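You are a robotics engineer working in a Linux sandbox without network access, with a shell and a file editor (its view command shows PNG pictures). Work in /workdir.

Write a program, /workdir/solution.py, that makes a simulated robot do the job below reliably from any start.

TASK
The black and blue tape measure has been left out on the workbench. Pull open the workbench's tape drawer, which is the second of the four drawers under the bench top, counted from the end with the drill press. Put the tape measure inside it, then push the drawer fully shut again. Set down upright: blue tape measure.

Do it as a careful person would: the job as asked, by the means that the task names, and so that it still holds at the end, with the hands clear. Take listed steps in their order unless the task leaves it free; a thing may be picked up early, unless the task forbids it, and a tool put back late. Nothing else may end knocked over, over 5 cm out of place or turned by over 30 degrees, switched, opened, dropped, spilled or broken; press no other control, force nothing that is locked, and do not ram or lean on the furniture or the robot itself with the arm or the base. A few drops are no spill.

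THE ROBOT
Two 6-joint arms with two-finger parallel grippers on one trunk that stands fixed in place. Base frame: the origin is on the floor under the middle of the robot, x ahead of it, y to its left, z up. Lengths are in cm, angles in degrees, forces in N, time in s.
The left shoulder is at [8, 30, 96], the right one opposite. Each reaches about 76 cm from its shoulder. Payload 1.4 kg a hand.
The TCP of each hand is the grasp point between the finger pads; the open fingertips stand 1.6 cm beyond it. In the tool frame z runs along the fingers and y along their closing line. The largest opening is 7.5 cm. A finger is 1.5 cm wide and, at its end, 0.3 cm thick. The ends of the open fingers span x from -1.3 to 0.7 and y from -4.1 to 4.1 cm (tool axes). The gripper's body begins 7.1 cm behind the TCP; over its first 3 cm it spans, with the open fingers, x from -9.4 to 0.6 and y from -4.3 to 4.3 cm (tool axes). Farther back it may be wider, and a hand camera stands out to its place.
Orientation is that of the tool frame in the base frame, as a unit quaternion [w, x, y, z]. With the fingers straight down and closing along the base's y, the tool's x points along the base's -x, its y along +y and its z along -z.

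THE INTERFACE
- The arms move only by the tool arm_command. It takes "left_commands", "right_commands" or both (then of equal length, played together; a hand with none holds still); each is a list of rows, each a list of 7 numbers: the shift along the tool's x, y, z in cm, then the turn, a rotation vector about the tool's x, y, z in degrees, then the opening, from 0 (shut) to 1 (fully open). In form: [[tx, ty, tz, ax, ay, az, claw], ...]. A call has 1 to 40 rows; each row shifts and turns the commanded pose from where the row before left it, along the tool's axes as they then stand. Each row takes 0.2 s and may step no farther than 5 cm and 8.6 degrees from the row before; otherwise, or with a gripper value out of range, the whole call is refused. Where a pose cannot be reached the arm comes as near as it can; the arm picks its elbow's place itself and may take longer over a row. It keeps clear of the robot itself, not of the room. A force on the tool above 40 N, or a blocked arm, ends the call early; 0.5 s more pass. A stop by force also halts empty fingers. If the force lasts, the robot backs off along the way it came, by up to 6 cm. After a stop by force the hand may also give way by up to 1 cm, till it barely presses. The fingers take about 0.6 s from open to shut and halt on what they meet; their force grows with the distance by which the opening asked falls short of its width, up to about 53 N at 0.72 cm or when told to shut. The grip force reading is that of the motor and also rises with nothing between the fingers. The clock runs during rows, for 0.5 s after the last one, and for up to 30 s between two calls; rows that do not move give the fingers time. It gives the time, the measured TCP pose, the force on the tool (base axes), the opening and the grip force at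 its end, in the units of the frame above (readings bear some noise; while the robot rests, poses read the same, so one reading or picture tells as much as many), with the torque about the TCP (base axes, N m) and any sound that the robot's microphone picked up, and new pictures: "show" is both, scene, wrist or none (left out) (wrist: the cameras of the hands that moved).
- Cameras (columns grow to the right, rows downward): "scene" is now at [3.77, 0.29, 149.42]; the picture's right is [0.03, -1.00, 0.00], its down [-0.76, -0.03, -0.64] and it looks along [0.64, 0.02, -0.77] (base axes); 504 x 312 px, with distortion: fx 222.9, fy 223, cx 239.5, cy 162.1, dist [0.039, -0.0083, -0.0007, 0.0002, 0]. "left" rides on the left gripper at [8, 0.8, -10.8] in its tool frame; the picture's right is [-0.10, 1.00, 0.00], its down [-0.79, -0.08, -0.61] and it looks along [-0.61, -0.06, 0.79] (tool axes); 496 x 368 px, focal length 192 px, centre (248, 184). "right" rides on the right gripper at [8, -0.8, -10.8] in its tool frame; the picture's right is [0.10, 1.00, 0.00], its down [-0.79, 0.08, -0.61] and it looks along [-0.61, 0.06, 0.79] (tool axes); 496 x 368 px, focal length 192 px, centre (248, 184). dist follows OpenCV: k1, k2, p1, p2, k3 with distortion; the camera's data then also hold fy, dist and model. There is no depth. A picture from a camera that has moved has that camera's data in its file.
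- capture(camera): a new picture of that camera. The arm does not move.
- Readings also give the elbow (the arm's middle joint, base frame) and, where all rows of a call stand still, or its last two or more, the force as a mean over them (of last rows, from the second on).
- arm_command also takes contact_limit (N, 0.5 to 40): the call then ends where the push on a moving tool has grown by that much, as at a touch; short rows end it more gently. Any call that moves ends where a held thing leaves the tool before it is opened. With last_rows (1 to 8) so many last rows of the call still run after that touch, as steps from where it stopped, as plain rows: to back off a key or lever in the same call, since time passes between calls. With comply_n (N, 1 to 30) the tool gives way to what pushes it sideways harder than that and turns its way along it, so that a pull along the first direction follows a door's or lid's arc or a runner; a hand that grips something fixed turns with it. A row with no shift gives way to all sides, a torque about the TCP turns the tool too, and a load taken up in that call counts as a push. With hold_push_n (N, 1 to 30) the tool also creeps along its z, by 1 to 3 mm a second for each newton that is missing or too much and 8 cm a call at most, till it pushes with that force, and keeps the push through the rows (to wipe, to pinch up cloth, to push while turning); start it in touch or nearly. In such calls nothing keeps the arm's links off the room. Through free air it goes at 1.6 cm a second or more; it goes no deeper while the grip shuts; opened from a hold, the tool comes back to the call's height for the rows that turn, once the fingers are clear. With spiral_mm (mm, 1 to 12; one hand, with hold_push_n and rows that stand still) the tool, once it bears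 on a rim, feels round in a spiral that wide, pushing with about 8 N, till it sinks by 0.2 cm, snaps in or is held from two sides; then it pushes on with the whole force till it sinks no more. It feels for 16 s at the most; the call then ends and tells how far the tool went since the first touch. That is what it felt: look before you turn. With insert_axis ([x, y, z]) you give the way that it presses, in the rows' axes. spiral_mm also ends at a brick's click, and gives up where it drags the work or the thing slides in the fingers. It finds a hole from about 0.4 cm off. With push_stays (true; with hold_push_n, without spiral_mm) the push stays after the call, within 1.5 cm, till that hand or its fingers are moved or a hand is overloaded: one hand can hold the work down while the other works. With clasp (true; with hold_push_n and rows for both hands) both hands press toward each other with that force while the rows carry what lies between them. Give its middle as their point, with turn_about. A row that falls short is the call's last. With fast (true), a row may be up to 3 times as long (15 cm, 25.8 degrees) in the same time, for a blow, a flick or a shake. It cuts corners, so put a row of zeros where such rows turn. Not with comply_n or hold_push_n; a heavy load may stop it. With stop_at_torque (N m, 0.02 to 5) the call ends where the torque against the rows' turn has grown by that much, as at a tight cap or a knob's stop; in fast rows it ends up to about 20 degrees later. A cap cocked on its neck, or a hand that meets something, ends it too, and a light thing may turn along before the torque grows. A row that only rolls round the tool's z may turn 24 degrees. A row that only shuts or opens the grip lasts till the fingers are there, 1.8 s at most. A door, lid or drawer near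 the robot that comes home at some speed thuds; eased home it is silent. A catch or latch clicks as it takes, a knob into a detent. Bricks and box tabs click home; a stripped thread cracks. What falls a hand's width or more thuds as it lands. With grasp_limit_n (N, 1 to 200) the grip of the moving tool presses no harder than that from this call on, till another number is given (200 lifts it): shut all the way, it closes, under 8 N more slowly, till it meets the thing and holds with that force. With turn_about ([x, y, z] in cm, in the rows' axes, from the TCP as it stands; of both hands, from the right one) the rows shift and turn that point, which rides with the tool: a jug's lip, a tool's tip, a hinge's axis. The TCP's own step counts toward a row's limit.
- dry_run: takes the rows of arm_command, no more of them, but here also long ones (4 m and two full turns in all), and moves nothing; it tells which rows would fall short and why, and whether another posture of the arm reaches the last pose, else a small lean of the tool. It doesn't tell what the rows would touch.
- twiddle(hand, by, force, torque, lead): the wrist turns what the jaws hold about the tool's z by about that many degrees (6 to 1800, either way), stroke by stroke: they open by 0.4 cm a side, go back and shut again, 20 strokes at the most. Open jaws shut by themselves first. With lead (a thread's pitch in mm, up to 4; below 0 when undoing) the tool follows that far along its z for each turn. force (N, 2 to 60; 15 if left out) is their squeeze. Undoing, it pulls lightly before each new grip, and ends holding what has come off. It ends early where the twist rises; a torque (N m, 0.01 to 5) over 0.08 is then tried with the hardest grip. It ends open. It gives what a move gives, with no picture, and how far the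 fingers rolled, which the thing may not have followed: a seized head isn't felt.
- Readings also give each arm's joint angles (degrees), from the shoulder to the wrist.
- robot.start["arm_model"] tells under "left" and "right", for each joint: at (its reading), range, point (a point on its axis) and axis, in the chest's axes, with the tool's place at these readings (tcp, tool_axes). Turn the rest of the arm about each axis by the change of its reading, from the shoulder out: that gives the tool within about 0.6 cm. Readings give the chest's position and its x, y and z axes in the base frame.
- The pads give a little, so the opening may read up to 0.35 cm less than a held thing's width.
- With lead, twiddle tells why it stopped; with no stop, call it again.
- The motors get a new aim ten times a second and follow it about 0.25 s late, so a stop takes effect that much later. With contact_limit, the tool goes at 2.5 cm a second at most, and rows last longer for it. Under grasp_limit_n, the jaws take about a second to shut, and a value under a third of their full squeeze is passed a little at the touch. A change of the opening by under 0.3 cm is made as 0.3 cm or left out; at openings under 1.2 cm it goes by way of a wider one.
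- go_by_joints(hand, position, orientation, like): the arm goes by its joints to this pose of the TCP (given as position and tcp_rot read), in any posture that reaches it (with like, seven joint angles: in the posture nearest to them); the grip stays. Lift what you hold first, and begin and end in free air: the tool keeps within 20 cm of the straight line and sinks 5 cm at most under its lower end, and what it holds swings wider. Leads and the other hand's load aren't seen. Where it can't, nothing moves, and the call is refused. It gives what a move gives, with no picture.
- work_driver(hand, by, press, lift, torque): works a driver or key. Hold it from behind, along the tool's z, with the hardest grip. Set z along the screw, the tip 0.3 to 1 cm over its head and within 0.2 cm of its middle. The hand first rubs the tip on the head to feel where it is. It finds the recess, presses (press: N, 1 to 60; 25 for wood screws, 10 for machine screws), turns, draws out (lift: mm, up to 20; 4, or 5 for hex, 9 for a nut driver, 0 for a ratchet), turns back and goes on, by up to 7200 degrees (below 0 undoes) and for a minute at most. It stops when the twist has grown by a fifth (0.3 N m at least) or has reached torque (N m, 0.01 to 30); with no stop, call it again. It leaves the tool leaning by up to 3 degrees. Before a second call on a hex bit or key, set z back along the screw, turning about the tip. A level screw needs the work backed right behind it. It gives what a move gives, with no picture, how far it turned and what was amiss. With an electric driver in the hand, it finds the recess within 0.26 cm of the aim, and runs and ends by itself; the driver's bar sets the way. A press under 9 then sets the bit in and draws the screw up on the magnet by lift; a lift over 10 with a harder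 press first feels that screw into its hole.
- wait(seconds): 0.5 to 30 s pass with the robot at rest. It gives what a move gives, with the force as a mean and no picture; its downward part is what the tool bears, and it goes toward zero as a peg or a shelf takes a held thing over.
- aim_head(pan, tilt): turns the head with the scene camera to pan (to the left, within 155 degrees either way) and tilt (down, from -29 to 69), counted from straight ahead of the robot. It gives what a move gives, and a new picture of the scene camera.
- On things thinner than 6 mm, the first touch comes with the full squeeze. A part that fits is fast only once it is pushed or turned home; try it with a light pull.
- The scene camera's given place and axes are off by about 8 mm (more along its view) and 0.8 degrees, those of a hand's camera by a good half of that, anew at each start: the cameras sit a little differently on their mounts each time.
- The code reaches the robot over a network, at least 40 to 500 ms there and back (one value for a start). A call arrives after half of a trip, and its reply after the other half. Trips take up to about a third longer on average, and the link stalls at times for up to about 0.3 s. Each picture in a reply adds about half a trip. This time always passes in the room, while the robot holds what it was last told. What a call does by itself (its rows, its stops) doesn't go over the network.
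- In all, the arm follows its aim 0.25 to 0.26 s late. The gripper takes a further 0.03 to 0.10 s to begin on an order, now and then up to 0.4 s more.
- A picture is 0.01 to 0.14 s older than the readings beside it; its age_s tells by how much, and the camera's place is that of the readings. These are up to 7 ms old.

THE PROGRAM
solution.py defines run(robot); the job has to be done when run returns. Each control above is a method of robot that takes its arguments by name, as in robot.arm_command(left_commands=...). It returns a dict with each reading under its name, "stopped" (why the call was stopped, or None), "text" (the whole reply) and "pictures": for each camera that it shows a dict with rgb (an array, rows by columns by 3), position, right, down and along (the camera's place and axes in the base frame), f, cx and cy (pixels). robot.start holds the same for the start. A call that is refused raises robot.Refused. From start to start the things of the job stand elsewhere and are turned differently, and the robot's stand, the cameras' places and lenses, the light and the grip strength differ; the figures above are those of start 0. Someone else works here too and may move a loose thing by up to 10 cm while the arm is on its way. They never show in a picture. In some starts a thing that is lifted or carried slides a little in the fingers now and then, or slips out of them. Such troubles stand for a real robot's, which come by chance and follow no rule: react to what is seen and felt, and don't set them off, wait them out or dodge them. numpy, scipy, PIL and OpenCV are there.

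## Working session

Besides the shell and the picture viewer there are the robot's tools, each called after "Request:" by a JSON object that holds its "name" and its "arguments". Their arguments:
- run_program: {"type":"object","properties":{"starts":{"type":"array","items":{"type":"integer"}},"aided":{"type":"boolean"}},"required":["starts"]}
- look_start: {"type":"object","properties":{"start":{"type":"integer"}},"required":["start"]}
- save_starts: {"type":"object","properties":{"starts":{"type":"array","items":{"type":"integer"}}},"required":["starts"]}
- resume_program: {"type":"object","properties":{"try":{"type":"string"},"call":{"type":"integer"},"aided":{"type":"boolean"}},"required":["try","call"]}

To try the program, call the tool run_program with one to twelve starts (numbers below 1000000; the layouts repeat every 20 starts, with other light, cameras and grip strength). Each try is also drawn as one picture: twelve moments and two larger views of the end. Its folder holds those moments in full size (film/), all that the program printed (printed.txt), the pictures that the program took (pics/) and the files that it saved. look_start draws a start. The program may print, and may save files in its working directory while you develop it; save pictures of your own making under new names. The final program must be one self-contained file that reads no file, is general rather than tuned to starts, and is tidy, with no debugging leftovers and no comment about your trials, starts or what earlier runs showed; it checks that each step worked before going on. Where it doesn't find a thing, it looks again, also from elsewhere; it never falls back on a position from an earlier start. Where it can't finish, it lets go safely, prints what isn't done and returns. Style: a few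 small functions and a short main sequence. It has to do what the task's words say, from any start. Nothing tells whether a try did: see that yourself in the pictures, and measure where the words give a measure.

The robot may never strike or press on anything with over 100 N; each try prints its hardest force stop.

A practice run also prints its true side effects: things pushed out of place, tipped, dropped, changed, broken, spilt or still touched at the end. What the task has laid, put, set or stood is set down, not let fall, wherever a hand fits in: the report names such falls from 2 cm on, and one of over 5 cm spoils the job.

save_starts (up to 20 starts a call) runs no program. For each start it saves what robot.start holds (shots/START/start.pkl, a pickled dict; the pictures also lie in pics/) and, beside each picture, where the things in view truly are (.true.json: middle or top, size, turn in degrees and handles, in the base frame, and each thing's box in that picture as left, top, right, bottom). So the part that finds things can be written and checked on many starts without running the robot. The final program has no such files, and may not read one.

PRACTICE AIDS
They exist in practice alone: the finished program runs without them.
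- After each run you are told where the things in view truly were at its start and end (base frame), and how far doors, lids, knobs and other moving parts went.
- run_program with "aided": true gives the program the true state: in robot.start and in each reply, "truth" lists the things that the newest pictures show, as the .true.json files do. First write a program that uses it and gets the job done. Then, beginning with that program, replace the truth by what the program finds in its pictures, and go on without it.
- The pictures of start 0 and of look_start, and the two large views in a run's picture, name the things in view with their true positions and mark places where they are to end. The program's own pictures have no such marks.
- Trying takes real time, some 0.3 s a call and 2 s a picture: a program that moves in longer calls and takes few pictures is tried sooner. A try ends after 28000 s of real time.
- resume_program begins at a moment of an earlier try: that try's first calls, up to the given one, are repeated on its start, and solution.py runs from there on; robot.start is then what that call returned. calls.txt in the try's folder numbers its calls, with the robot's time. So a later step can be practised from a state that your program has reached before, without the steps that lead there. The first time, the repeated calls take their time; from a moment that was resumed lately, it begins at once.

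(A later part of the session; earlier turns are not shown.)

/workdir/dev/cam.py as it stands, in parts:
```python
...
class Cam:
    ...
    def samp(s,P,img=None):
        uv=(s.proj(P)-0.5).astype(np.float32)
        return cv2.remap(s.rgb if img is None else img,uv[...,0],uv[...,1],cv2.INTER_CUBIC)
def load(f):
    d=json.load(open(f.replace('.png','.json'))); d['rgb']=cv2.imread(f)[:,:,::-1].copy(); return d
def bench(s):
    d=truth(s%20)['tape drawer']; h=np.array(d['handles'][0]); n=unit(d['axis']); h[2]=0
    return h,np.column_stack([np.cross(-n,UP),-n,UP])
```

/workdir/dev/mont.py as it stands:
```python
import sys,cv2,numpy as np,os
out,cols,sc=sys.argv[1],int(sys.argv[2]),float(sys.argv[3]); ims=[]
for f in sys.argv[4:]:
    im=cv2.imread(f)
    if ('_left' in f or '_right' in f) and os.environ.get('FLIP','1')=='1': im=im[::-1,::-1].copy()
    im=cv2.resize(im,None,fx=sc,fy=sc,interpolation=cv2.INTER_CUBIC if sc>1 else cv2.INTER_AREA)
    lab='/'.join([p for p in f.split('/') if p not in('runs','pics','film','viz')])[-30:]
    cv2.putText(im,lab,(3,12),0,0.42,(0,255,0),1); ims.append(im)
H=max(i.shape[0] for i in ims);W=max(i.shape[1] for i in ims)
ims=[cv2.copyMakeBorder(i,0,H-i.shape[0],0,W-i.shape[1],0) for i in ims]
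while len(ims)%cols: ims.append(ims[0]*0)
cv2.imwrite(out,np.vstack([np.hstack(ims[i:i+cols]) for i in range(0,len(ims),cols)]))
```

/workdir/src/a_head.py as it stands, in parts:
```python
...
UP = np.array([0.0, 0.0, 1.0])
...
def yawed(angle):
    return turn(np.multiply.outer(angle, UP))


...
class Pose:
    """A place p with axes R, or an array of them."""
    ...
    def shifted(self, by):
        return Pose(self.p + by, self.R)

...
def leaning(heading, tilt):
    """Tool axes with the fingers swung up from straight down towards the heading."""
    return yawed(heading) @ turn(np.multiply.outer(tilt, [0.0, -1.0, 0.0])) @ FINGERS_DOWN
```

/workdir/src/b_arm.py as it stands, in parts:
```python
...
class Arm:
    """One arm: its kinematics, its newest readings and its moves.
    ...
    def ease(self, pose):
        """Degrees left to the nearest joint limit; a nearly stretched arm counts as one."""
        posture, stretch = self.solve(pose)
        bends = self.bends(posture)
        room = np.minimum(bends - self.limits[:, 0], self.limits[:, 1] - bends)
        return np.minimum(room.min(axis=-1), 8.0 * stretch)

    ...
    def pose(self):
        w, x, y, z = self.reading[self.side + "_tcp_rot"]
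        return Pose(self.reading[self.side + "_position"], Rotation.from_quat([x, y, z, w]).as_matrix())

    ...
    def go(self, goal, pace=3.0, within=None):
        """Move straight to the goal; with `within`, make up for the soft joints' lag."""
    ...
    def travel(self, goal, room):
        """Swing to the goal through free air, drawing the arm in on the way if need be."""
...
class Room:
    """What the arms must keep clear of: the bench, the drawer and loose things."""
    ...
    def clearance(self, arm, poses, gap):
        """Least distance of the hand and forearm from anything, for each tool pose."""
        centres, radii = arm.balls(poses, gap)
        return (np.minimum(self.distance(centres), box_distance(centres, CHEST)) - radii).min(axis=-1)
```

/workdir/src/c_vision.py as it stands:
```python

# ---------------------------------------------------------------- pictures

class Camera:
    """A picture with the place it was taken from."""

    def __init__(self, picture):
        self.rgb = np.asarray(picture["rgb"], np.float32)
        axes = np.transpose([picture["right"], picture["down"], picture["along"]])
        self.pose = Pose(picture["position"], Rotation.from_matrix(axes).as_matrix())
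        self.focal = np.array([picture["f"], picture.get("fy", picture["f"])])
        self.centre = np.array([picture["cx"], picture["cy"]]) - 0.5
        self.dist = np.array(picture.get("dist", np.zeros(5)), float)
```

Request:
{"name": "run_program", "arguments": {"starts": [6,7,8,9,11,12,14,15,16,17,18,19], "aided": true}}

```text
start 6: the program ran to its end; ended at 119 s after 65 calls; force stops 0; side effects: none; picture: runs/010_start6/film.png
truly, at the start (base frame, cm): tape drawer middle [75.4, -19.9, 77.7], slid to 0.0 (shut 0.0, open 33.0); tape measure middle [51.0, -20.2, 93.3], turned -54.0 degrees; pine block middle [44.9, -33.6, 91.9], turned -135.0 degrees; pine block middle [49.9, -38.5, 91.9], turned -135.0 degrees; pine block middle [54.8, -43.5, 91.9], turned -135.0 degrees; rag drawer middle [41.8, -53.5, 77.7], slid to 0.0 (shut 0.0, open 33.0); chuck guard middle [39.6, -58.0, 117.5], turned to 100.0 degrees (shut 0.0, open 100.0)
truly, at the end (base frame, cm): tape drawer middle [75.4, -19.9, 77.7], slid to -0.0 (shut 0.0, open 33.0); pine block middle [44.9, -33.6, 91.9], turned -135.0 degrees; pine block middle [49.9, -38.5, 91.9], turned -135.0 degrees; chuck guard middle [39.6, -58.0, 117.5], turned to 100.0 degrees (shut 0.0, open 100.0); pine block middle [54.8, -43.5, 91.9], turned -135.0 degrees; rag drawer middle [41.8, -53.5, 77.7], slid to 0.0 (shut 0.0, open 33.0); drill chuck middle [42.8, -69.7, 116.1], turned to 0.0 degrees (shut 0.0, open 360.0); drill quill middle [42.8, -69.7, 120.9], slid to -0.0 (shut 0.0, open 5.5)
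truly, parts that move: tape drawer slides from 0 (shut) to 330 (open) mm: 0 at the start, 0 to 276.5 on the way, -0 at the end; rag drawer slides from 0 (shut) to 330 (open) mm: 0 at the start, 0 to 0 on the way, 0 at the end; chuck guard turns from 0 (shut) to 100 (open) degrees: 100 at the start, 100 to 100 on the way, 100 at the end; drill chuck turns from 0 (shut) to 360 (open) degrees: 0 at the start, 0 to 0 on the way, 0 at the end; drill switch turns from 0 (shut) to 50 (open) degrees: -0 at the start, -0 to -0 on the way, -0 at the end; drill quill slides from 0 (shut) to 55 (open) mm: -0 at the start, -0 to -0 on the way, -0 at the end; drill speed dial turns from 0 (shut) to 120 (open) degrees: -0 at the start, -0 to -0 on the way, -0 at the end; ultrasonic bath timer knob turns from 0 (shut) to 270 (open) degrees: 0 at the start, 0 to 0 on the way, 0 at the end
T 51.0 -20.2 93.3 -54.0 1 | plan right [  0. 156.   0.] [12.   -6.5  78.75]
T 51.0 -20.2 93.3 -54.0 1 | T 51.0 -20.2 93.3 -54.0 1 | T 51.0 -20.2 93.3 -54.0 1 | T 49.9 -21.1 93.3 -54.0 0 | tool [ 50.  -20.   97.4]
T 46.1 -10.6 79.0 -61.0 5 | tool [46.  -8.3 82.3]
T 46.0 -10.7 78.7 -61.0 1 | T 46.0 -10.7 78.7 -61.0 1 | T 46.0 -10.7 78.7 -61.0 1 |

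start 7: the program ran to its end; ended at 123 s after 68 calls; force stops 0; side effects: none; picture: runs/010_start7/film.png
truly, at the start (base frame, cm): tape drawer middle [71.9, -23.5, 77.7], slid to 0.0 (shut 0.0, open 33.0); tape measure middle [54.9, -22.9, 93.3], turned -12.0 degrees; pine block middle [41.4, -37.1, 91.9], turned -135.0 degrees; pine block middle [46.3, -42.1, 91.9], turned -135.0 degrees; pine block middle [51.3, -47.0, 91.9], turned -135.0 degrees; rag drawer middle [38.3, -57.0, 77.7], slid to 0.0 (shut 0.0, open 33.0)
truly, at the end (base frame, cm): tape drawer middle [71.9, -23.4, 77.7], slid to 0.01 (shut 0.0, open 33.0); pine block middle [41.4, -37.1, 91.9], turned -135.0 degrees; pine block middle [46.3, -42.1, 91.9], turned -135.0 degrees; chuck guard middle [36.1, -61.5, 117.5], turned to 100.0 degrees (shut 0.0, open 100.0); pine block middle [51.3, -47.0, 91.9], turned -135.0 degrees; rag drawer middle [38.3, -57.0, 77.7], slid to 0.0 (shut 0.0, open 33.0); drill chuck middle [39.2, -73.2, 116.1], turned to 0.0 degrees (shut 0.0, open 360.0)
truly, parts that move: tape drawer slides from 0 (shut) to 330 (open) mm: 0 at the start, 0 to 273.3 on the way, 0.1 at the end; rag drawer slides from 0 (shut) to 330 (open) mm: 0 at the start, 0 to 0 on the way, 0 at the end; chuck guard turns from 0 (shut) to 100 (open) degrees: 100 at the start, 100 to 100 on the way, 100 at the end; drill chuck turns from 0 (shut) to 360 (open) degrees: 0 at the start, 0 to 0 on the way, 0 at the end; drill switch turns from 0 (shut) to 50 (open) degrees: -0 at the start, -0 to -0 on the way, -0 at the end; drill quill slides from 0 (shut) to 55 (open) mm: -0 at the start, -0 to -0 on the way, -0 at the end; ultrasonic bath timer knob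 turns from 0 (shut) to 270 (open) degrees: 0 at the start, 0 to 0 on the way, 0 at the end; ultrasonic bath power button slides from 0 (shut) to 2 (open) mm: -0 at the start, -0 to -0 on the way, -0 at the end
T 54.9 -22.9 93.3 -12.0 1 | plan right [  0. 160.   0.] [12.   -6.27 78.75]
T 54.9 -22.9 93.3 -12.0 1 | T 54.9 -22.9 93.3 -12.0 1 | T 54.9 -22.9 93.3 -12.0 1 | T 54.5 -23.2 95.8 -10.0 2 | tool [ 54.  -22.7  96.6]
T 44.0 -12.8 81.2 -43.0 8 | tool [ 43.2 -11.   81.3]
T 44.1 -13.1 78.7 -44.0 1 | T 44.1 -13.1 78.7 -44.0 1 | T 44.1 -13.1 78.7 -44.0 1 |

start 8: the program ran to its end; ended at 116 s after 66 calls; force stops 0; side effects: none; picture: runs/010_start8/film.png
truly, at the start (base frame, cm): tape drawer middle [71.9, -23.5, 77.7], slid to 0.0 (shut 0.0, open 33.0); tape measure middle [50.4, -27.4, 93.3], turned 136.0 degrees; pine block middle [41.4, -37.1, 91.9], turned -135.0 degrees; pine block middle [46.3, -42.1, 91.9], turned -135.0 degrees; pine block middle [51.3, -47.0, 91.9], turned -135.0 degrees; rag drawer middle [38.3, -57.0, 77.7], slid to 0.0 (shut 0.0, open 33.0)
truly, at the end (base frame, cm): tape drawer middle [71.9, -23.4, 77.7], slid to 0.03 (shut 0.0, open 33.0); pine block middle [41.4, -37.1, 91.9], turned -135.0 degrees; pine block middle [46.3, -42.1, 91.9], turned -135.0 degrees; chuck guard middle [36.1, -61.5, 117.5], turned to 100.0 degrees (shut 0.0, open 100.0); pine block middle [51.3, -47.0, 91.9], turned -135.0 degrees; rag drawer middle [38.3, -57.0, 77.7], slid to 0.0 (shut 0.0, open 33.0); drill chuck middle [39.2, -73.2, 116.1], turned to 0.0 degrees (shut 0.0, open 360.0); drill quill middle [39.2, -73.2, 120.9], slid to -0.0 (shut 0.0, open 5.5)
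truly, parts that move: tape drawer slides from 0 (shut) to 330 (open) mm: 0 at the start, 0 to 270.5 on the way, 0.3 at the end; rag drawer slides from 0 (shut) to 330 (open) mm: 0 at the start, 0 to 0 on the way, 0 at the end; chuck guard turns from 0 (shut) to 100 (open) degrees: 100 at the start, 100 to 100 on the way, 100 at the end; drill switch turns from 0 (shut) to 50 (open) degrees: -0 at the start, -0 to -0 on the way, -0 at the end; drill chuck turns from 0 (shut) to 360 (open) degrees: 0 at the start, 0 to 0 on the way, 0 at the end; drill quill slides from 0 (shut) to 55 (open) mm: -0 at the start, -0 to -0 on the way, -0 at the end; drill speed dial turns from 0 (shut) to 120 (open) degrees: 0 at the start, 0 to 0 on the way, 0 at the end; ultrasonic bath timer knob turns from 0 (shut) to 270 (open) degrees: 0 at the start, 0 to 0 on the way, 0 at the end
T 50.4 -27.4 93.3 136.0 1 | plan right [-176.07    0.     37.42] [12.   -5.88 78.75]
T 50.4 -27.4 93.3 136.0 1 | T 50.4 -27.4 93.3 136.0 1 | T 50.4 -27.4 93.3 136.0 1 | T 50.0 -27.4 95.7 136.0 2 | tool [ 50.3 -27.7  96.4]
T 44.6 -12.2 80.5 133.0 0 | tool [ 44.8 -12.2  81.2]
T 44.6 -12.1 78.7 134.0 1 | T 44.6 -12.1 78.7 134.0 1 | T 44.6 -12.1 78.7 134.0 1 |

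start 9: the program ran to its end; ended at 133 s after 73 calls; force stops 0; side effects: none; picture: runs/010_start9/film.png
truly, at the start (base frame, cm): tape drawer middle [71.9, -23.5, 77.7], slid to 0.0 (shut 0.0, open 33.0); tape measure middle [56.3, -21.2, 93.3], turned -52.0 degrees; pine block middle [41.4, -37.1, 91.9], turned -135.0 degrees; pine block middle [46.3, -42.1, 91.9], turned -135.0 degrees; pine block middle [51.3, -47.0, 91.9], turned -135.0 degrees; rag drawer middle [38.3, -57.0, 77.7], slid to 0.0 (shut 0.0, open 33.0)
truly, at the end (base frame, cm): tape drawer middle [71.9, -23.4, 77.7], slid to 0.02 (shut 0.0, open 33.0); pine block middle [41.4, -37.1, 91.9], turned -135.0 degrees; pine block middle [46.3, -42.1, 91.9], turned -135.0 degrees; chuck guard middle [36.1, -61.5, 117.5], turned to 100.0 degrees (shut 0.0, open 100.0); pine block middle [51.3, -47.0, 91.9], turned -135.0 degrees; rag drawer middle [38.3, -57.0, 77.7], slid to 0.0 (shut 0.0, open 33.0); drill chuck middle [39.2, -73.2, 116.1], turned to 0.0 degrees (shut 0.0, open 360.0)
truly, parts that move: tape drawer slides from 0 (shut) to 330 (open) mm: 0 at the start, 0 to 272.6 on the way, 0.2 at the end; rag drawer slides from 0 (shut) to 330 (open) mm: 0 at the start, 0 to 0 on the way, 0 at the end; chuck guard turns from 0 (shut) to 100 (open) degrees: 100 at the start, 100 to 100 on the way, 100 at the end; drill chuck turns from 0 (shut) to 360 (open) degrees: 0 at the start, 0 to 0 on the way, 0 at the end; drill quill slides from 0 (shut) to 55 (open) mm: -0 at the start, -0 to -0 on the way, -0 at the end; drill switch turns from 0 (shut) to 50 (open) degrees: -0 at the start, -0 to -0 on the way, -0 at the end; drill speed dial turns from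 0 (shut) to 120 (open) degrees: 0 at the start, 0 to 0 on the way, 0 at the end; ultrasonic bath timer knob turns from 0 (shut) to 270 (open) degrees: 0 at the start, 0 to 0 on the way, 0 at the end
T 56.3 -21.2 93.3 -52.0 1 | plan right [  0. 144.   0.] [10.   -6.15 78.75]
T 56.3 -21.2 93.3 -52.0 1 | T 56.3 -21.2 93.3 -52.0 1 | T 56.3 -21.2 93.3 -52.0 1 | T 55.7 -21.3 95.5 -50.0 3 | tool [ 55.8 -20.9  96.4]
right arm stopped: stopped in row 5 (right hand): the held thing left the tool; the commanded pose is now the measured one
T 47.3 -13.7 78.7 -5.0 1 | tool [45.1 -9.8 81.9]
T 47.0 -17.1 78.7 10.0 1 | T 47.0 -17.1 78.7 10.0 1 | T 47.0 -17.1 78.7 10.0 1 |

start 11: the program ran to its end; ended at 116 s after 66 calls; force stops 0; side effects: none; picture: runs/010_start11/film.png
truly, at the start (base frame, cm): tape drawer middle [75.4, -19.9, 77.7], slid to 0.0 (shut 0.0, open 33.0); tape measure middle [53.5, -24.3, 93.3], turned -59.0 degrees; pine block middle [44.9, -33.6, 91.9], turned -135.0 degrees; pine block middle [49.9, -38.5, 91.9], turned -135.0 degrees; pine block middle [54.8, -43.5, 91.9], turned -135.0 degrees; rag drawer middle [41.8, -53.5, 77.7], slid to 0.0 (shut 0.0, open 33.0)
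truly, at the end (base frame, cm): tape drawer middle [75.4, -19.9, 77.7], slid to 0.01 (shut 0.0, open 33.0); pine block middle [44.9, -33.6, 91.9], turned -135.0 degrees; chuck guard middle [39.6, -58.0, 117.5], turned to 100.0 degrees (shut 0.0, open 100.0); pine block middle [49.9, -38.5, 91.9], turned -135.0 degrees; pine block middle [54.8, -43.5, 91.9], turned -135.0 degrees; drill chuck middle [42.8, -69.7, 116.1], turned to 0.0 degrees (shut 0.0, open 360.0); rag drawer middle [41.8, -53.5, 77.7], slid to 0.0 (shut 0.0, open 33.0); drill quill middle [42.8, -69.7, 120.9], slid to -0.0 (shut 0.0, open 5.5)
truly, parts that move: tape drawer slides from 0 (shut) to 330 (open) mm: 0 at the start, 0 to 276.2 on the way, 0.1 at the end; rag drawer slides from 0 (shut) to 330 (open) mm: 0 at the start, 0 to 0 on the way, 0 at the end; chuck guard turns from 0 (shut) to 100 (open) degrees: 100 at the start, 100 to 100 on the way, 100 at the end; drill chuck turns from 0 (shut) to 360 (open) degrees: 0 at the start, 0 to 0 on the way, 0 at the end; drill switch turns from 0 (shut) to 50 (open) degrees: -0 at the start, -0 to -0 on the way, -0 at the end; drill quill slides from 0 (shut) to 55 (open) mm: -0 at the start, -0 to -0 on the way, -0 at the end; ultrasonic bath timer knob turns from 0 (shut) to 270 (open) degrees: 0 at the start, 0 to 0 on the way, 0 at the end
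T 53.5 -24.3 93.3 -59.0 1 | plan right [  0. 148.   0.] [10.   -6.4  78.75]
T 53.5 -24.3 93.3 -59.0 1 | T 53.5 -24.3 93.3 -59.0 1 | T 53.5 -24.3 93.3 -59.0 1 | T 52.8 -24.3 95.7 -59.0 1 | tool [ 52.6 -24.1  96.6]
T 47.3 -7.0 79.7 -16.0 2 | tool [47.1 -6.5 81.2]
T 47.9 -6.7 78.7 -15.0 1 | T 47.9 -6.7 78.7 -15.0 1 | T 47.9 -6.7 78.7 -15.0 1 |

start 12: the program ran to its end; ended at 124 s after 69 calls; force stops 0; side effects: none; picture: runs/010_start12/film.png
truly, at the start (base frame, cm): tape drawer middle [75.4, -19.9, 77.7], slid to 0.0 (shut 0.0, open 33.0); tape measure middle [52.7, -28.2, 93.3], turned 142.0 degrees; pine block middle [44.9, -33.6, 91.9], turned -135.0 degrees; pine block middle [49.9, -38.5, 91.9], turned -135.0 degrees; pine block middle [54.8, -43.5, 91.9], turned -135.0 degrees; rag drawer middle [41.8, -53.5, 77.7], slid to 0.0 (shut 0.0, open 33.0)
truly, at the end (base frame, cm): tape drawer middle [75.4, -19.9, 77.7], slid to 0.01 (shut 0.0, open 33.0); pine block middle [44.9, -33.6, 91.9], turned -135.0 degrees; chuck guard middle [39.6, -58.0, 117.5], turned to 100.0 degrees (shut 0.0, open 100.0); pine block middle [49.9, -38.5, 91.9], turned -135.0 degrees; pine block middle [54.8, -43.5, 91.9], turned -135.0 degrees; drill chuck middle [42.8, -69.7, 116.1], turned to 0.0 degrees (shut 0.0, open 360.0); rag drawer middle [41.8, -53.5, 77.7], slid to 0.0 (shut 0.0, open 33.0); drill quill middle [42.8, -69.7, 120.9], slid to -0.0 (shut 0.0, open 5.5)
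truly, parts that move: tape drawer slides from 0 (shut) to 330 (open) mm: 0 at the start, 0 to 267.6 on the way, 0.1 at the end; rag drawer slides from 0 (shut) to 330 (open) mm: 0 at the start, 0 to 0 on the way, 0 at the end; drill switch turns from 0 (shut) to 50 (open) degrees: -0 at the start, -0 to -0 on the way, -0 at the end; drill quill slides from 0 (shut) to 55 (open) mm: -0 at the start, -0 to -0 on the way, -0 at the end; drill speed dial turns from 0 (shut) to 120 (open) degrees: 0 at the start, 0 to 0 on the way, 0 at the end; ultrasonic bath timer knob turns from 0 (shut) to 270 (open) degrees: 0 at the start, 0 to 0 on the way, 0 at the end; chuck guard turns from 0 (shut) to 100 (open) degrees: 100 at the start, 100 to 100 on the way, 100 at the end; drill chuck turns from 0 (shut) to 360 (open) degrees: 0 at the start, 0 to 0 on the way, 0 at the end
T 52.7 -28.2 93.3 142.0 1 | plan right [-169.14    0.     61.56] [10.   -5.79 78.75]
T 52.7 -28.2 93.3 142.0 1 | T 52.7 -28.2 93.3 142.0 1 | T 52.7 -28.2 93.3 142.0 1 | T 52.4 -28.3 96.4 141.0 2 | tool [ 52.5 -28.3  97.6]
T 48.9 -7.6 80.6 163.0 2 | tool [49.2 -7.2 82. ]
T 49.6 -7.0 78.7 163.0 1 | T 49.6 -7.0 78.7 163.0 1 | T 49.6 -7.0 78.7 163.0 1 |

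start 14: the program ran to its end; ended at 129 s after 69 calls; force stops 0; side effects: none; picture: runs/010_start14/film.png
truly, at the start (base frame, cm): tape drawer middle [71.9, -23.5, 77.7], slid to 0.0 (shut 0.0, open 33.0); tape measure middle [57.3, -14.2, 93.3], turned 0.0 degrees; pine block middle [41.4, -37.1, 91.9], turned -135.0 degrees; pine block middle [46.3, -42.1, 91.9], turned -135.0 degrees; pine block middle [51.3, -47.0, 91.9], turned -135.0 degrees; rag drawer middle [38.3, -57.0, 77.7], slid to 0.0 (shut 0.0, open 33.0)
truly, at the end (base frame, cm): tape drawer middle [71.9, -23.5, 77.7], slid to -0.0 (shut 0.0, open 33.0); pine block middle [41.4, -37.1, 91.9], turned -135.0 degrees; pine block middle [46.3, -42.1, 91.9], turned -135.0 degrees; chuck guard middle [36.1, -61.5, 117.5], turned to 100.0 degrees (shut 0.0, open 100.0); pine block middle [51.3, -47.0, 91.9], turned -135.0 degrees; drill chuck middle [39.2, -73.2, 116.1], turned to 0.0 degrees (shut 0.0, open 360.0); rag drawer middle [38.3, -57.0, 77.7], slid to 0.0 (shut 0.0, open 33.0); drill quill middle [39.2, -73.2, 120.9], slid to -0.0 (shut 0.0, open 5.5)
truly, parts that move: tape drawer slides from 0 (shut) to 330 (open) mm: 0 at the start, 0 to 277.7 on the way, -0 at the end; rag drawer slides from 0 (shut) to 330 (open) mm: 0 at the start, 0 to 0 on the way, 0 at the end; chuck guard turns from 0 (shut) to 100 (open) degrees: 100 at the start, 100 to 100 on the way, 100 at the end; drill chuck turns from 0 (shut) to 360 (open) degrees: 0 at the start, 0 to 0 on the way, 0 at the end; drill quill slides from 0 (shut) to 55 (open) mm: -0 at the start, -0 to -0 on the way, -0 at the end; ultrasonic bath timer knob turns from 0 (shut) to 270 (open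) degrees: 0 at the start, 0 to 0 on the way, 0 at the end; ultrasonic bath power button slides from 0 (shut) to 2 (open) mm: -0 at the start, -0 to -0 on the way, -0 at the end
T 57.3 -14.2 93.3 0.0 1 | plan right [  0. 152.   0.] [10.   -6.55 78.75]
T 57.3 -14.2 93.3 0.0 1 | T 57.3 -14.2 93.3 0.0 1 | T 57.3 -14.2 93.3 0.0 1 | T 56.7 -14.0 96.3 1.0 1 | tool [ 56.6 -14.4  96.6]
T 44.2 -9.4 81.1 -14.0 2 | tool [44.  -9.9 81.3]
T 44.6 -9.3 78.7 -14.0 1 | T 44.6 -9.3 78.7 -14.0 1 | T 44.6 -9.3 78.7 -14.0 1 |

start 15: the program ran to its end; ended at 122 s after 68 calls; force stops 0; side effects: none; picture: runs/010_start15/film.png
truly, at the start (base frame, cm): tape drawer middle [75.4, -19.9, 77.7], slid to 0.0 (shut 0.0, open 33.0); tape measure middle [58.7, -19.1, 93.3], turned -45.0 degrees; pine block middle [44.9, -33.6, 91.9], turned -135.0 degrees; pine block middle [49.9, -38.5, 91.9], turned -135.0 degrees; pine block middle [54.8, -43.5, 91.9], turned -135.0 degrees; rag drawer middle [41.8, -53.5, 77.7], slid to 0.0 (shut 0.0, open 33.0)
truly, at the end (base frame, cm): tape drawer middle [75.4, -19.9, 77.7], slid to 0.02 (shut 0.0, open 33.0); pine block middle [44.9, -33.6, 91.9], turned -135.0 degrees; chuck guard middle [39.6, -58.0, 117.5], turned to 100.0 degrees (shut 0.0, open 100.0); pine block middle [49.9, -38.5, 91.9], turned -135.0 degrees; pine block middle [54.8, -43.5, 91.9], turned -135.0 degrees; drill chuck middle [42.8, -69.7, 116.1], turned to 0.0 degrees (shut 0.0, open 360.0); rag drawer middle [41.8, -53.5, 77.7], slid to 0.0 (shut 0.0, open 33.0); drill quill middle [42.8, -69.7, 120.9], slid to -0.0 (shut 0.0, open 5.5)
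truly, parts that move: tape drawer slides from 0 (shut) to 330 (open) mm: 0 at the start, 0 to 276.5 on the way, 0.2 at the end; rag drawer slides from 0 (shut) to 330 (open) mm: 0 at the start, 0 to 0 on the way, 0 at the end; chuck guard turns from 0 (shut) to 100 (open) degrees: 100 at the start, 100 to 100 on the way, 100 at the end; drill chuck turns from 0 (shut) to 360 (open) degrees: 0 at the start, 0 to 0 on the way, 0 at the end; drill switch turns from 0 (shut) to 50 (open) degrees: -0 at the start, -0 to -0 on the way, -0 at the end; drill quill slides from 0 (shut) to 55 (open) mm: -0 at the start, -0 to -0 on the way, -0 at the end; drill speed dial turns from 0 (shut) to 120 (open) degrees: -0 at the start, -0 to -0 on the way, -0 at the end; ultrasonic bath timer knob turns from 0 (shut) to 270 (open) degrees: 0 at the start, 0 to 0 on the way, 0 at the end
T 58.7 -19.1 93.3 -45.0 1 | plan right [  1.63 143.93   5.03] [10.   -6.55 78.75]
T 58.7 -19.1 93.3 -45.0 1 | T 58.7 -19.1 93.3 -45.0 1 | T 58.7 -19.1 93.3 -45.0 1 | T 57.7 -19.6 95.6 -44.0 1 | tool [ 57.7 -19.   96.4]
T 49.3 -8.4 80.6 -14.0 2 | tool [48.8 -7.4 81.4]
T 49.9 -8.2 78.7 -14.0 1 | T 49.9 -8.2 78.7 -14.0 1 | T 49.9 -8.2 78.7 -14.0 1 |

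start 16: the program ran to its end; ended at 121 s after 64 calls; force stops 0; side effects: none; picture: runs/010_start16/film.png
truly, at the start (base frame, cm): tape drawer middle [71.9, -23.5, 77.7], slid to 0.0 (shut 0.0, open 33.0); tape measure middle [59.8, -19.9, 93.3], turned 50.0 degrees; pine block middle [41.4, -37.1, 91.9], turned -135.0 degrees; pine block middle [46.3, -42.1, 91.9], turned -135.0 degrees; pine block middle [51.3, -47.0, 91.9], turned -135.0 degrees; rag drawer middle [38.3, -57.0, 77.7], slid to 0.0 (shut 0.0, open 33.0)
truly, at the end (base frame, cm): tape drawer middle [71.9, -23.4, 77.7], slid to 0.03 (shut 0.0, open 33.0); pine block middle [41.4, -37.1, 91.9], turned -135.0 degrees; pine block middle [46.3, -42.1, 91.9], turned -135.0 degrees; chuck guard middle [36.1, -61.5, 117.5], turned to 100.0 degrees (shut 0.0, open 100.0); pine block middle [51.3, -47.0, 91.9], turned -135.0 degrees; rag drawer middle [38.3, -57.0, 77.7], slid to 0.0 (shut 0.0, open 33.0); drill chuck middle [39.2, -73.2, 116.1], turned to 0.0 degrees (shut 0.0, open 360.0); drill quill middle [39.2, -73.2, 120.9], slid to -0.0 (shut 0.0, open 5.5)
truly, parts that move: tape drawer slides from 0 (shut) to 330 (open) mm: 0 at the start, 0 to 277.4 on the way, 0.3 at the end; rag drawer slides from 0 (shut) to 330 (open) mm: 0 at the start, 0 to 0 on the way, 0 at the end; chuck guard turns from 0 (shut) to 100 (open) degrees: 100 at the start, 100 to 100 on the way, 100 at the end; drill chuck turns from 0 (shut) to 360 (open) degrees: 0 at the start, 0 to 0 on the way, 0 at the end; drill switch turns from 0 (shut) to 50 (open) degrees: -0 at the start, -0 to -0 on the way, -0 at the end; drill quill slides from 0 (shut) to 55 (open) mm: -0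 at the start, -0 to -0 on the way, -0 at the end; drill speed dial turns from 0 (shut) to 120 (open) degrees: -0 at the start, -0 to -0 on the way, -0 at the end; ultrasonic bath timer knob turns from 0 (shut) to 270 (open) degrees: 0 at the start, 0 to 0 on the way, 0 at the end
T 59.8 -19.9 93.3 50.0 1 | plan right [  0. 144.   0.] [10.   -6.58 78.75]
T 59.8 -19.9 93.3 50.0 1 | T 59.8 -19.9 93.3 50.0 1 | T 59.8 -19.9 93.3 50.0 1 | T 59.3 -20.1 95.8 48.0 0 | tool [ 59.2 -20.3  96.7]
T 43.6 -10.6 79.7 -17.0 3 | tool [ 43.3 -10.4  81.1]
T 44.1 -10.3 78.7 -17.0 1 | T 44.1 -10.3 78.7 -17.0 1 | T 44.1 -10.3 78.7 -17.0 1 |

start 17: the program ran to its end; ended at 130 s after 69 calls; force stops 0; side effects: none; picture: runs/010_start17/film.png
truly, at the start (base frame, cm): tape drawer middle [68.4, -27.0, 77.7], slid to 0.0 (shut 0.0, open 33.0); tape measure middle [49.8, -21.3, 93.3], turned -129.0 degrees; pine block middle [37.8, -40.7, 91.9], turned -135.0 degrees; pine block middle [42.8, -45.6, 91.9], turned -135.0 degrees; pine block middle [47.7, -50.6, 91.9], turned -135.0 degrees; rag drawer middle [34.8, -60.6, 77.7], slid to 0.0 (shut 0.0, open 33.0)
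truly, at the end (base frame, cm): tape drawer middle [68.4, -27.0, 77.7], slid to -0.0 (shut 0.0, open 33.0); pine block middle [37.8, -40.7, 91.9], turned -135.0 degrees; pine block middle [42.8, -45.6, 91.9], turned -135.0 degrees; pine block middle [47.7, -50.6, 91.9], turned -135.0 degrees; rag drawer middle [34.8, -60.6, 77.7], slid to 0.0 (shut 0.0, open 33.0)
truly, parts that move: tape drawer slides from 0 (shut) to 330 (open) mm: 0 at the start, 0 to 271.2 on the way, -0 at the end; rag drawer slides from 0 (shut) to 330 (open) mm: 0 at the start, 0 to 0 on the way, 0 at the end; chuck guard turns from 0 (shut) to 100 (open) degrees: 100 at the start, 100 to 100 on the way, 100 at the end; drill switch turns from 0 (shut) to 50 (open) degrees: -0 at the start, -0 to -0 on the way, -0 at the end; drill chuck turns from 0 (shut) to 360 (open) degrees: 0 at the start, 0 to 0 on the way, 0 at the end; drill quill slides from 0 (shut) to 55 (open) mm: -0 at the start, -0 to -0 on the way, -0 at the end; ultrasonic bath timer knob turns from 0 (shut) to 270 (open) degrees: 0 at the start, 0 to 0 on the way, 0 at the end; ultrasonic bath power button slides from 0 (shut) to 2 (open) mm: -0 at the start, -0 to -0 on the way, -0 at the end
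T 49.8 -21.3 93.3 -129.0 1 | plan right [-174.65    0.     43.55] [ 12.   -11.86  78.75]
T 49.8 -21.3 93.3 -129.0 1 | T 49.8 -21.3 93.3 -129.0 1 | T 49.8 -21.3 93.3 -129.0 1 | T 49.6 -21.3 95.8 -129.0 1 | tool [ 49.8 -21.1  96.5]
T 35.5 -10.6 79.9 -61.0 3 | tool [ 35.5 -10.8  81.1]
T 35.7 -10.3 78.7 -59.0 1 | T 35.7 -10.3 78.7 -59.0 1 | T 35.7 -10.3 78.7 -59.0 1 |

start 18: the program ran to its end; ended at 116 s after 65 calls; force stops 1, the hardest at 40 N; side effects: none; picture: runs/010_start18/film.png
truly, at the start (base frame, cm): tape drawer middle [71.9, -30.5, 77.7], slid to 0.0 (shut 0.0, open 33.0); tape measure middle [51.5, -31.8, 93.3], turned -48.0 degrees; pine block middle [41.4, -44.2, 91.9], turned -135.0 degrees; pine block middle [46.3, -49.1, 91.9], turned -135.0 degrees; pine block middle [51.3, -54.1, 91.9], turned -135.0 degrees; rag drawer middle [38.3, -64.1, 77.7], slid to 0.0 (shut 0.0, open 33.0)
truly, at the end (base frame, cm): tape drawer middle [71.9, -30.5, 77.7], slid to 0.0 (shut 0.0, open 33.0); pine block middle [41.4, -44.2, 91.9], turned -135.0 degrees; pine block middle [46.3, -49.1, 91.9], turned -135.0 degrees; pine block middle [51.3, -54.1, 91.9], turned -135.0 degrees; chuck guard middle [36.1, -68.6, 117.5], turned to 100.0 degrees (shut 0.0, open 100.0); rag drawer middle [38.3, -64.1, 77.7], slid to 0.0 (shut 0.0, open 33.0); drill chuck middle [39.2, -80.3, 116.1], turned to 0.0 degrees (shut 0.0, open 360.0)
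truly, parts that move: tape drawer slides from 0 (shut) to 330 (open) mm: 0 at the start, 0 to 278.3 on the way, 0 at the end; rag drawer slides from 0 (shut) to 330 (open) mm: 0 at the start, 0 to 0 on the way, 0 at the end; chuck guard turns from 0 (shut) to 100 (open) degrees: 100 at the start, 100 to 100 on the way, 100 at the end; drill switch turns from 0 (shut) to 50 (open) degrees: -0 at the start, -0 to -0 on the way, -0 at the end; drill chuck turns from 0 (shut) to 360 (open) degrees: 0 at the start, 0 to 0 on the way, 0 at the end; ultrasonic bath timer knob turns from 0 (shut) to 270 (open) degrees: 0 at the start, 0 to 0 on the way, 0 at the end
T 51.5 -31.8 93.3 -48.0 1 | plan right [  0. 160.   0.] [12.   -6.69 78.75]
T 51.5 -31.8 93.3 -48.0 1 | T 51.5 -31.8 93.3 -48.0 1 | T 51.5 -31.8 93.3 -48.0 1 | T 51.3 -31.8 95.7 -47.0 3 | tool [ 51.2 -31.7  96.3]
T 43.2 -18.9 80.5 -45.0 2 | tool [ 43.  -18.2  81. ]
T 43.4 -18.9 78.7 -44.0 1 | T 43.4 -18.9 78.7 -44.0 1 | T 43.4 -18.9 78.7 -44.0 1 | left arm stopped: stopped in row 3 (left hand): the force on the tool passed its limit at 40 N (the readings are from after the stop); the commanded pose is now the measured one

start 19: the program ran to its end; ended at 130 s after 72 calls; force stops 0; side effects: tape measure tipped; picture: runs/010_start19/film.png
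truly, at the start (base frame, cm): tape drawer middle [75.4, -19.9, 77.7], slid to 0.0 (shut 0.0, open 33.0); tape measure middle [50.2, -22.2, 93.3], turned -55.0 degrees; pine block middle [44.9, -33.6, 91.9], turned -135.0 degrees; pine block middle [49.9, -38.5, 91.9], turned -135.0 degrees; pine block middle [54.8, -43.5, 91.9], turned -135.0 degrees; rag drawer middle [41.8, -53.5, 77.7], slid to 0.0 (shut 0.0, open 33.0)
truly, at the end (base frame, cm): tape drawer middle [75.4, -19.9, 77.7], slid to 0.0 (shut 0.0, open 33.0); pine block middle [44.9, -33.6, 91.9], turned -135.0 degrees; chuck guard middle [39.6, -58.0, 117.5], turned to 100.0 degrees (shut 0.0, open 100.0); pine block middle [49.9, -38.5, 91.9], turned -135.0 degrees; pine block middle [54.8, -43.5, 91.9], turned -135.0 degrees; drill chuck middle [42.8, -69.7, 116.1], turned to 0.0 degrees (shut 0.0, open 360.0); rag drawer middle [41.8, -53.5, 77.7], slid to 0.0 (shut 0.0, open 33.0); drill quill middle [42.8, -69.7, 120.9], slid to -0.0 (shut 0.0, open 5.5)
truly, parts that move: tape drawer slides from 0 (shut) to 330 (open) mm: 0 at the start, 0 to 275.8 on the way, 0 at the end; rag drawer slides from 0 (shut) to 330 (open) mm: 0 at the start, 0 to 0 on the way, 0 at the end; chuck guard turns from 0 (shut) to 100 (open) degrees: 100 at the start, 100 to 100 on the way, 100 at the end; drill chuck turns from 0 (shut) to 360 (open) degrees: 0 at the start, 0 to 0 on the way, 0 at the end; drill switch turns from 0 (shut) to 50 (open) degrees: -0 at the start, -0 to -0 on the way, -0 at the end; drill quill slides from 0 (shut) to 55 (open) mm: -0 at the start, -0 to -0 on the way, -0 at the end; drill speed dial turns from 0 (shut) to 120 (open) degrees: -0 at the start, -0 to -0 on the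 way, -0 at the end; ultrasonic bath timer knob turns from 0 (shut) to 270 (open) degrees: 0 at the start, 0 to 0 on the way, 0 at the end
T 50.2 -22.2 93.3 -55.0 1 | plan right [  0. 156.   0.] [12.   -6.45 78.75]
T 50.2 -22.2 93.3 -55.0 1 | T 50.2 -22.2 93.3 -55.0 1 | T 50.2 -22.2 93.3 -55.0 1 | T 49.5 -22.3 96.2 -55.0 3 | tool [ 49.4 -21.8  97. ]
right arm stopped: stopped in row 3 (right hand): the held thing left the tool; the commanded pose is now the measured one
T 57.3 -7.1 77.0 3.0 90 | tool [45.7 -8.6 81.5]
T 57.3 -7.1 77.0 3.0 90 | T 57.3 -7.1 77.0 3.0 90 | T 57.3 -7.1 77.0 3.0 90 |
```

```bash
cd /workdir && ls runs/010_start19/pics/*.png | tr '\n' ' '; python dev/mont.py viz/a.png 3 0.9 $(ls runs/010_start19/pics/*.png | sed -n '10,18p')
```

```text
runs/010_start19/pics/000_left.png runs/010_start19/pics/000_right.png runs/010_start19/pics/000_scene.png runs/010_start19/pics/004_scene.png runs/010_start19/pics/005_scene.png runs/010_start19/pics/006_scene.png runs/010_start19/pics/007_scene.png runs/010_start19/pics/010_left.png runs/010_start19/pics/012_left.png runs/010_start19/pics/028_scene.png runs/010_start19/pics/031_right.png runs/010_start19/pics/033_right.png runs/010_start19/pics/035_right.png runs/010_start19/pics/040_right.png runs/010_start19/pics/045_right.png runs/010_start19/pics/059_right.png runs/010_start19/pics/062_right.png runs/010_start19/pics/066_scene.png runs/010_start19/pics/069_left.png runs/010_start19/pics/072_left.png runs/010_start19/pics/089_left.png 
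```

View /workdir/viz/a.png

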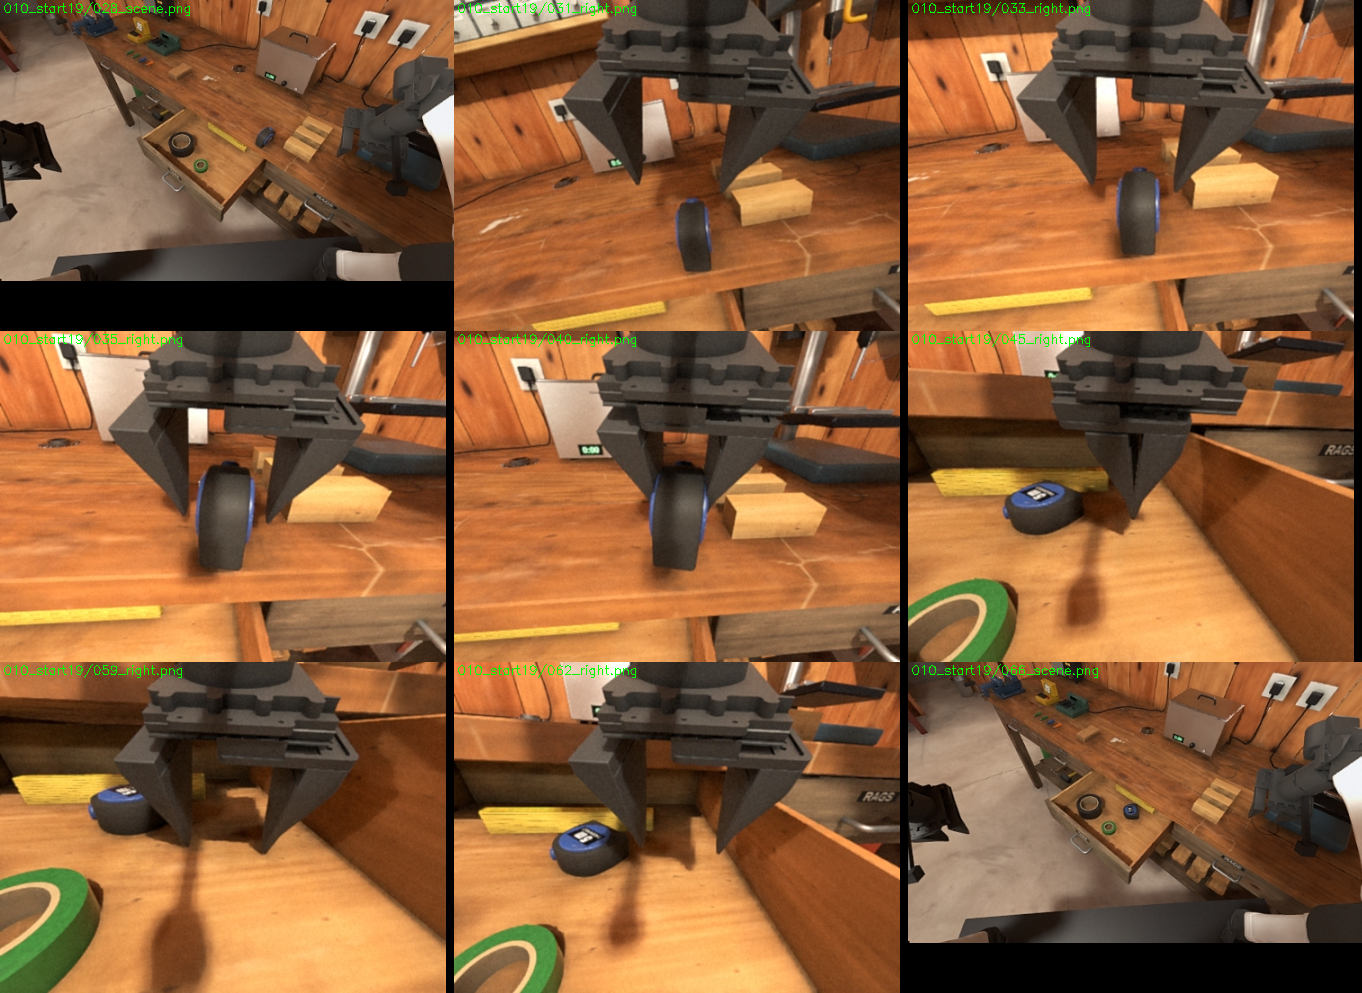

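```bash
cd /workdir && cat > dev/t6.py <<'E'
import pickle,sys,numpy as np,cv2
sys.path.insert(0,'dev')
L=pickle.load(open('runs/006_start0/log.pkl','rb'))
for i,e in enumerate(L):
    print(i,type(e),e.keys() if isinstance(e,dict) else [type(x) for x in e])
e=L[0]
print({k:(v if k not in('pic','pictures') else '...') for k,v in e.items()} if isinstance(e,dict) else e[0])
E
python dev/t6.py | cut -c1-900; ls runs/006_start0/pics/*.png | tr '\n' ' '; python dev/mont.py viz/a.png 4 0.66 $(ls runs/006_start0/pics/*.png | sed -n '4,23p')
```

```text
0 <class 'dict'> dict_keys(['pic', 'truth', 'R', 'L'])
1 <class 'dict'> dict_keys(['pic', 'truth', 'R', 'L'])
2 <class 'dict'> dict_keys(['pic', 'truth', 'R', 'L'])
3 <class 'dict'> dict_keys(['pic', 'truth', 'R', 'L'])
{'pic': '...', 'truth': [{'name': 'tape drawer', 'centre': [71.9, -23.5, 77.7], 'handles': [[56.1, -7.7, 79.0]], 'moves': 'slides', 'axis': [-0.71, 0.71, 0.0], 'now': 0.0, 'shut_open': [0.0, 33.0]}, {'name': 'tape measure', 'centre': [40.0, -8.8, 91.9], 'size': [7.2, 3.2, 6.7], 'yaw': -176.0, 'tilt': 4, 'foot_top_z': [88.4, 95.4]}, {'name': 'pine block', 'centre': [41.4, -37.1, 91.9], 'size': [10.0, 3.8, 3.8], 'yaw': -135.0, 'tilt': 0, 'foot_top_z': [90.0, 93.8]}, {'name': 'pine block', 'centre': [46.3, -42.1, 91.9], 'size': [10.0, 3.8, 3.8], 'yaw': -135.0, 'tilt': 0, 'foot_top_z': [90.0, 93.8]}, {'name': 'pine block', 'centre': [51.3, -47.0, 91.9], 'size': [10.0, 3.8, 3.8], 'yaw': -135.0, 'tilt': 0, 'foot_top_z': [90.0, 93.8]}], 'R': (array([40.11, -8.36, 93.79]), array([[-0.91004884, -0.00416809,  0.41448007],
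       [-0.0075618 ,  0.99994997, -0.00654729],
       [-0.41443204, -0.00909256, -0.91003484]])), 'L': (array([ 39.84,   6.35, 109.73]), array([[-0.02943041,  0.99879023,  0.03939452],
       [ 0.34778592,  0.04718104, -0.93638609],
       [-0.93711195, -0.01385737, -0.34875374]]))}
runs/006_start0/pics/000_left.png runs/006_start0/pics/000_right.png runs/006_start0/pics/000_scene.png runs/006_start0/pics/009_left.png runs/006_start0/pics/010_left.png runs/006_start0/pics/013_left.png runs/006_start0/pics/016_left.png 
```

View /workdir/viz/a.png

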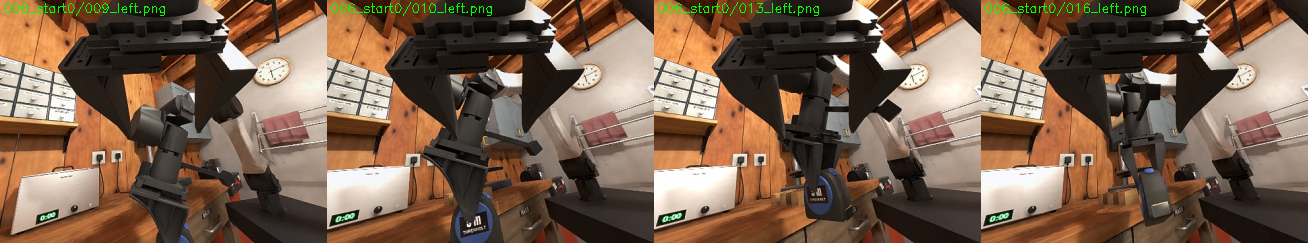

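```bash
cd /workdir && sed -n '26,56p' runs/010_start19/calls.txt | tr '\n' ';'; cat > dev/shape.py <<'E'

import pickle
def run(robot):
    arms=[Arm(robot,s) for s in('left','right')]; arm=arms[1]; L=[]
    T={t['name']:t for t in robot.start['truth']}; print(T['tape measure'])
    c=np.array(T['tape measure']['centre']); bench=Pose([59.6,-4.1,0],yawed(-135.0)); room=Room(bench); room.pulled=27.5
    arm.gap=7.5
    for i,(du,dd,dz,hd,tilt) in enumerate([(3,-6,9,-25,10),(3,-6,5,-25,5),(3,-7,3,-25,25),(6,-5,3,20,25),(-1,-7,4,-60,20)]):
        g=Pose(c+bench.R@[du,dd,dz],leaning(hd,tilt)); print(room.clearance(arm,g,7.5),arm.ease(g))
        if i==0: arm.travel(g.shifted(8*UP),room)
        if room.clearance(arm,g,7.5)<0.5: continue
        arm.go(g,pace=1.5,within=0.5); r=robot.capture(camera='right'); L.append(dict(pic=r['pictures']['right'],truth=r['truth'],tool=(arm.pose.p,arm.pose.R),gap=arm.opening,tag='tape',cam='right'))
    pickle.dump(dict(log=L),open('log.pkl','wb'))
E
cp solution.py dev/last_aided.py; cat src/a_head.py src/b_arm.py src/c_vision.py dev/shape.py > solution.py
```

```text
26 51.9 s capture;27 53.9 s arm_command;28 54.0 s capture;29 55.5 s arm_command;30 56.9 s arm_command;31 58.0 s arm_command;32 58.1 s capture;33 60.4 s arm_command;34 61.6 s arm_command;35 64.0 s arm_command;36 64.1 s capture;37 66.0 s arm_command;38 67.9 s arm_command;39 69.7 s arm_command;40 71.6 s arm_command;41 73.4 s arm_command;42 75.3 s arm_command;43 77.1 s arm_command;44 78.9 s arm_command;45 80.6 s arm_command;46 82.7 s arm_command;47 82.8 s capture;48 84.8 s arm_command;49 84.9 s capture;50 86.6 s arm_command;51 92.0 s arm_command;52 92.1 s capture;53 97.6 s arm_command;54 97.8 s capture;55 98.9 s arm_command;56 99.7 s arm_command;
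```

Request:
{"name": "resume_program", "arguments": {"try": "runs/010_start19", "call": 52, "aided": true}}

```text
start 19: the program ran to its end; ended at 106 s after 10 calls; force stops 0; side effects: tape measure tipped; picture: runs/011_start19/film.png
truly, at the start (base frame, cm): tape drawer middle [75.4, -19.9, 77.7], slid to 0.0 (shut 0.0, open 33.0); tape measure middle [50.2, -22.2, 93.3], turned -55.0 degrees; pine block middle [44.9, -33.6, 91.9], turned -135.0 degrees; pine block middle [49.9, -38.5, 91.9], turned -135.0 degrees; pine block middle [54.8, -43.5, 91.9], turned -135.0 degrees; rag drawer middle [41.8, -53.5, 77.7], slid to 0.0 (shut 0.0, open 33.0)
truly, at the end (base frame, cm): tape drawer middle [55.9, -0.4, 77.7], slid to 27.58 (shut 0.0, open 33.0); tape measure middle [57.3, -7.1, 77.0], turned 3.0 degrees; tape drawer compartment top [58.1, -2.6, 75.4], turned -135.0 degrees; insulating tape middle [49.6, 3.1, 76.3], turned 45.0 degrees; folding rule middle [65.2, -9.7, 77.1], turned 45.0 degrees; duct tape middle [60.9, 11.5, 77.8], turned 45.0 degrees; pine block middle [44.9, -33.6, 91.9], turned -135.0 degrees; pine block middle [49.9, -38.5, 91.9], turned -135.0 degrees; pine block middle [54.8, -43.5, 91.9], turned -135.0 degrees
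truly, parts that move: tape drawer slides from 0 (shut) to 330 (open) mm: 0 at the start, 0 to 275.8 on the way, 275.8 at the end; rag drawer slides from 0 (shut) to 330 (open) mm: 0 at the start, 0 to 0 on the way, 0 at the end; chuck guard turns from 0 (shut) to 100 (open) degrees: 100 at the start, 100 to 100 on the way, 100 at the end; drill chuck turns from 0 (shut) to 360 (open) degrees: 0 at the start, 0 to 0 on the way, 0 at the end; ultrasonic bath timer knob turns from 0 (shut) to 270 (open) degrees: 0 at the start, 0 to 0 on the way, 0 at the end
{'name': 'tape measure', 'centre': [57.3, -7.1, 77.0], 'size': [7.2, 3.2, 6.7], 'yaw': 3.0, 'tilt': 90, 'foot_top_z': [75.4, 78.6]}
1.1685656917700227 0.3240310028568274
-1.7318659883351049 -1.7288125970376882
1.6084069669313776 41.51496024628511
-0.4315305167907595 63.52975493359828
1.2080856646885119 -19.631040926964204
```

```bash
cd /workdir && cat > dev/lg.py <<'E'
import pickle,glob,sys,numpy as np,cv2,re
np.set_printoptions(suppress=True,precision=2,linewidth=170)
def logs(pat='runs/0*'):
    for f in sorted(glob.glob(pat+'/log.pkl')):
        d=pickle.load(open(f,'rb'))
        if isinstance(d,dict) and 'log' in d: yield f.split('/')[1],int(re.search(r'start(\d+)',f)[1]),d['log']
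def tr(e,name):
    return next((t for t in e.get('truth') or [] if t['name']==name),None)
def sheet(ims,cols,out='viz/a.png'):
    H=max(i.shape[0] for i in ims);W=max(i.shape[1] for i in ims)
    ims=[cv2.copyMakeBorder(np.clip(i,0,255).astype(np.uint8),0,H-i.shape[0],0,W-i.shape[1],0) for i in ims]
    while len(ims)%cols: ims.append(ims[0]*0)
    cv2.imwrite(out,np.vstack([np.hstack(ims[i:i+cols]) for i in range(0,len(ims),cols)])[:,:,::-1])
E
cat > dev/t7.py <<'E'
import sys; sys.path.insert(0,'dev')
from lg import *; from cam import Cam
ims=[]
for n,s,L in logs('runs/011*'):
    for e in L:
        c=Cam(e['pic']); t=np.array(tr(e,'tape measure')['centre'])
        g=np.arange(-6,6,0.027); P=np.stack(np.broadcast_arrays(t[0]+g[None],t[1]-g[:,None],78.5),-1)
        ims+=[np.ascontiguousarray(c.rgb[::-1,::-1]),c.samp(P)]
sheet(ims[::2]+ims[1::2],3)
E
python dev/t7.py
```

```text
(no output)
```

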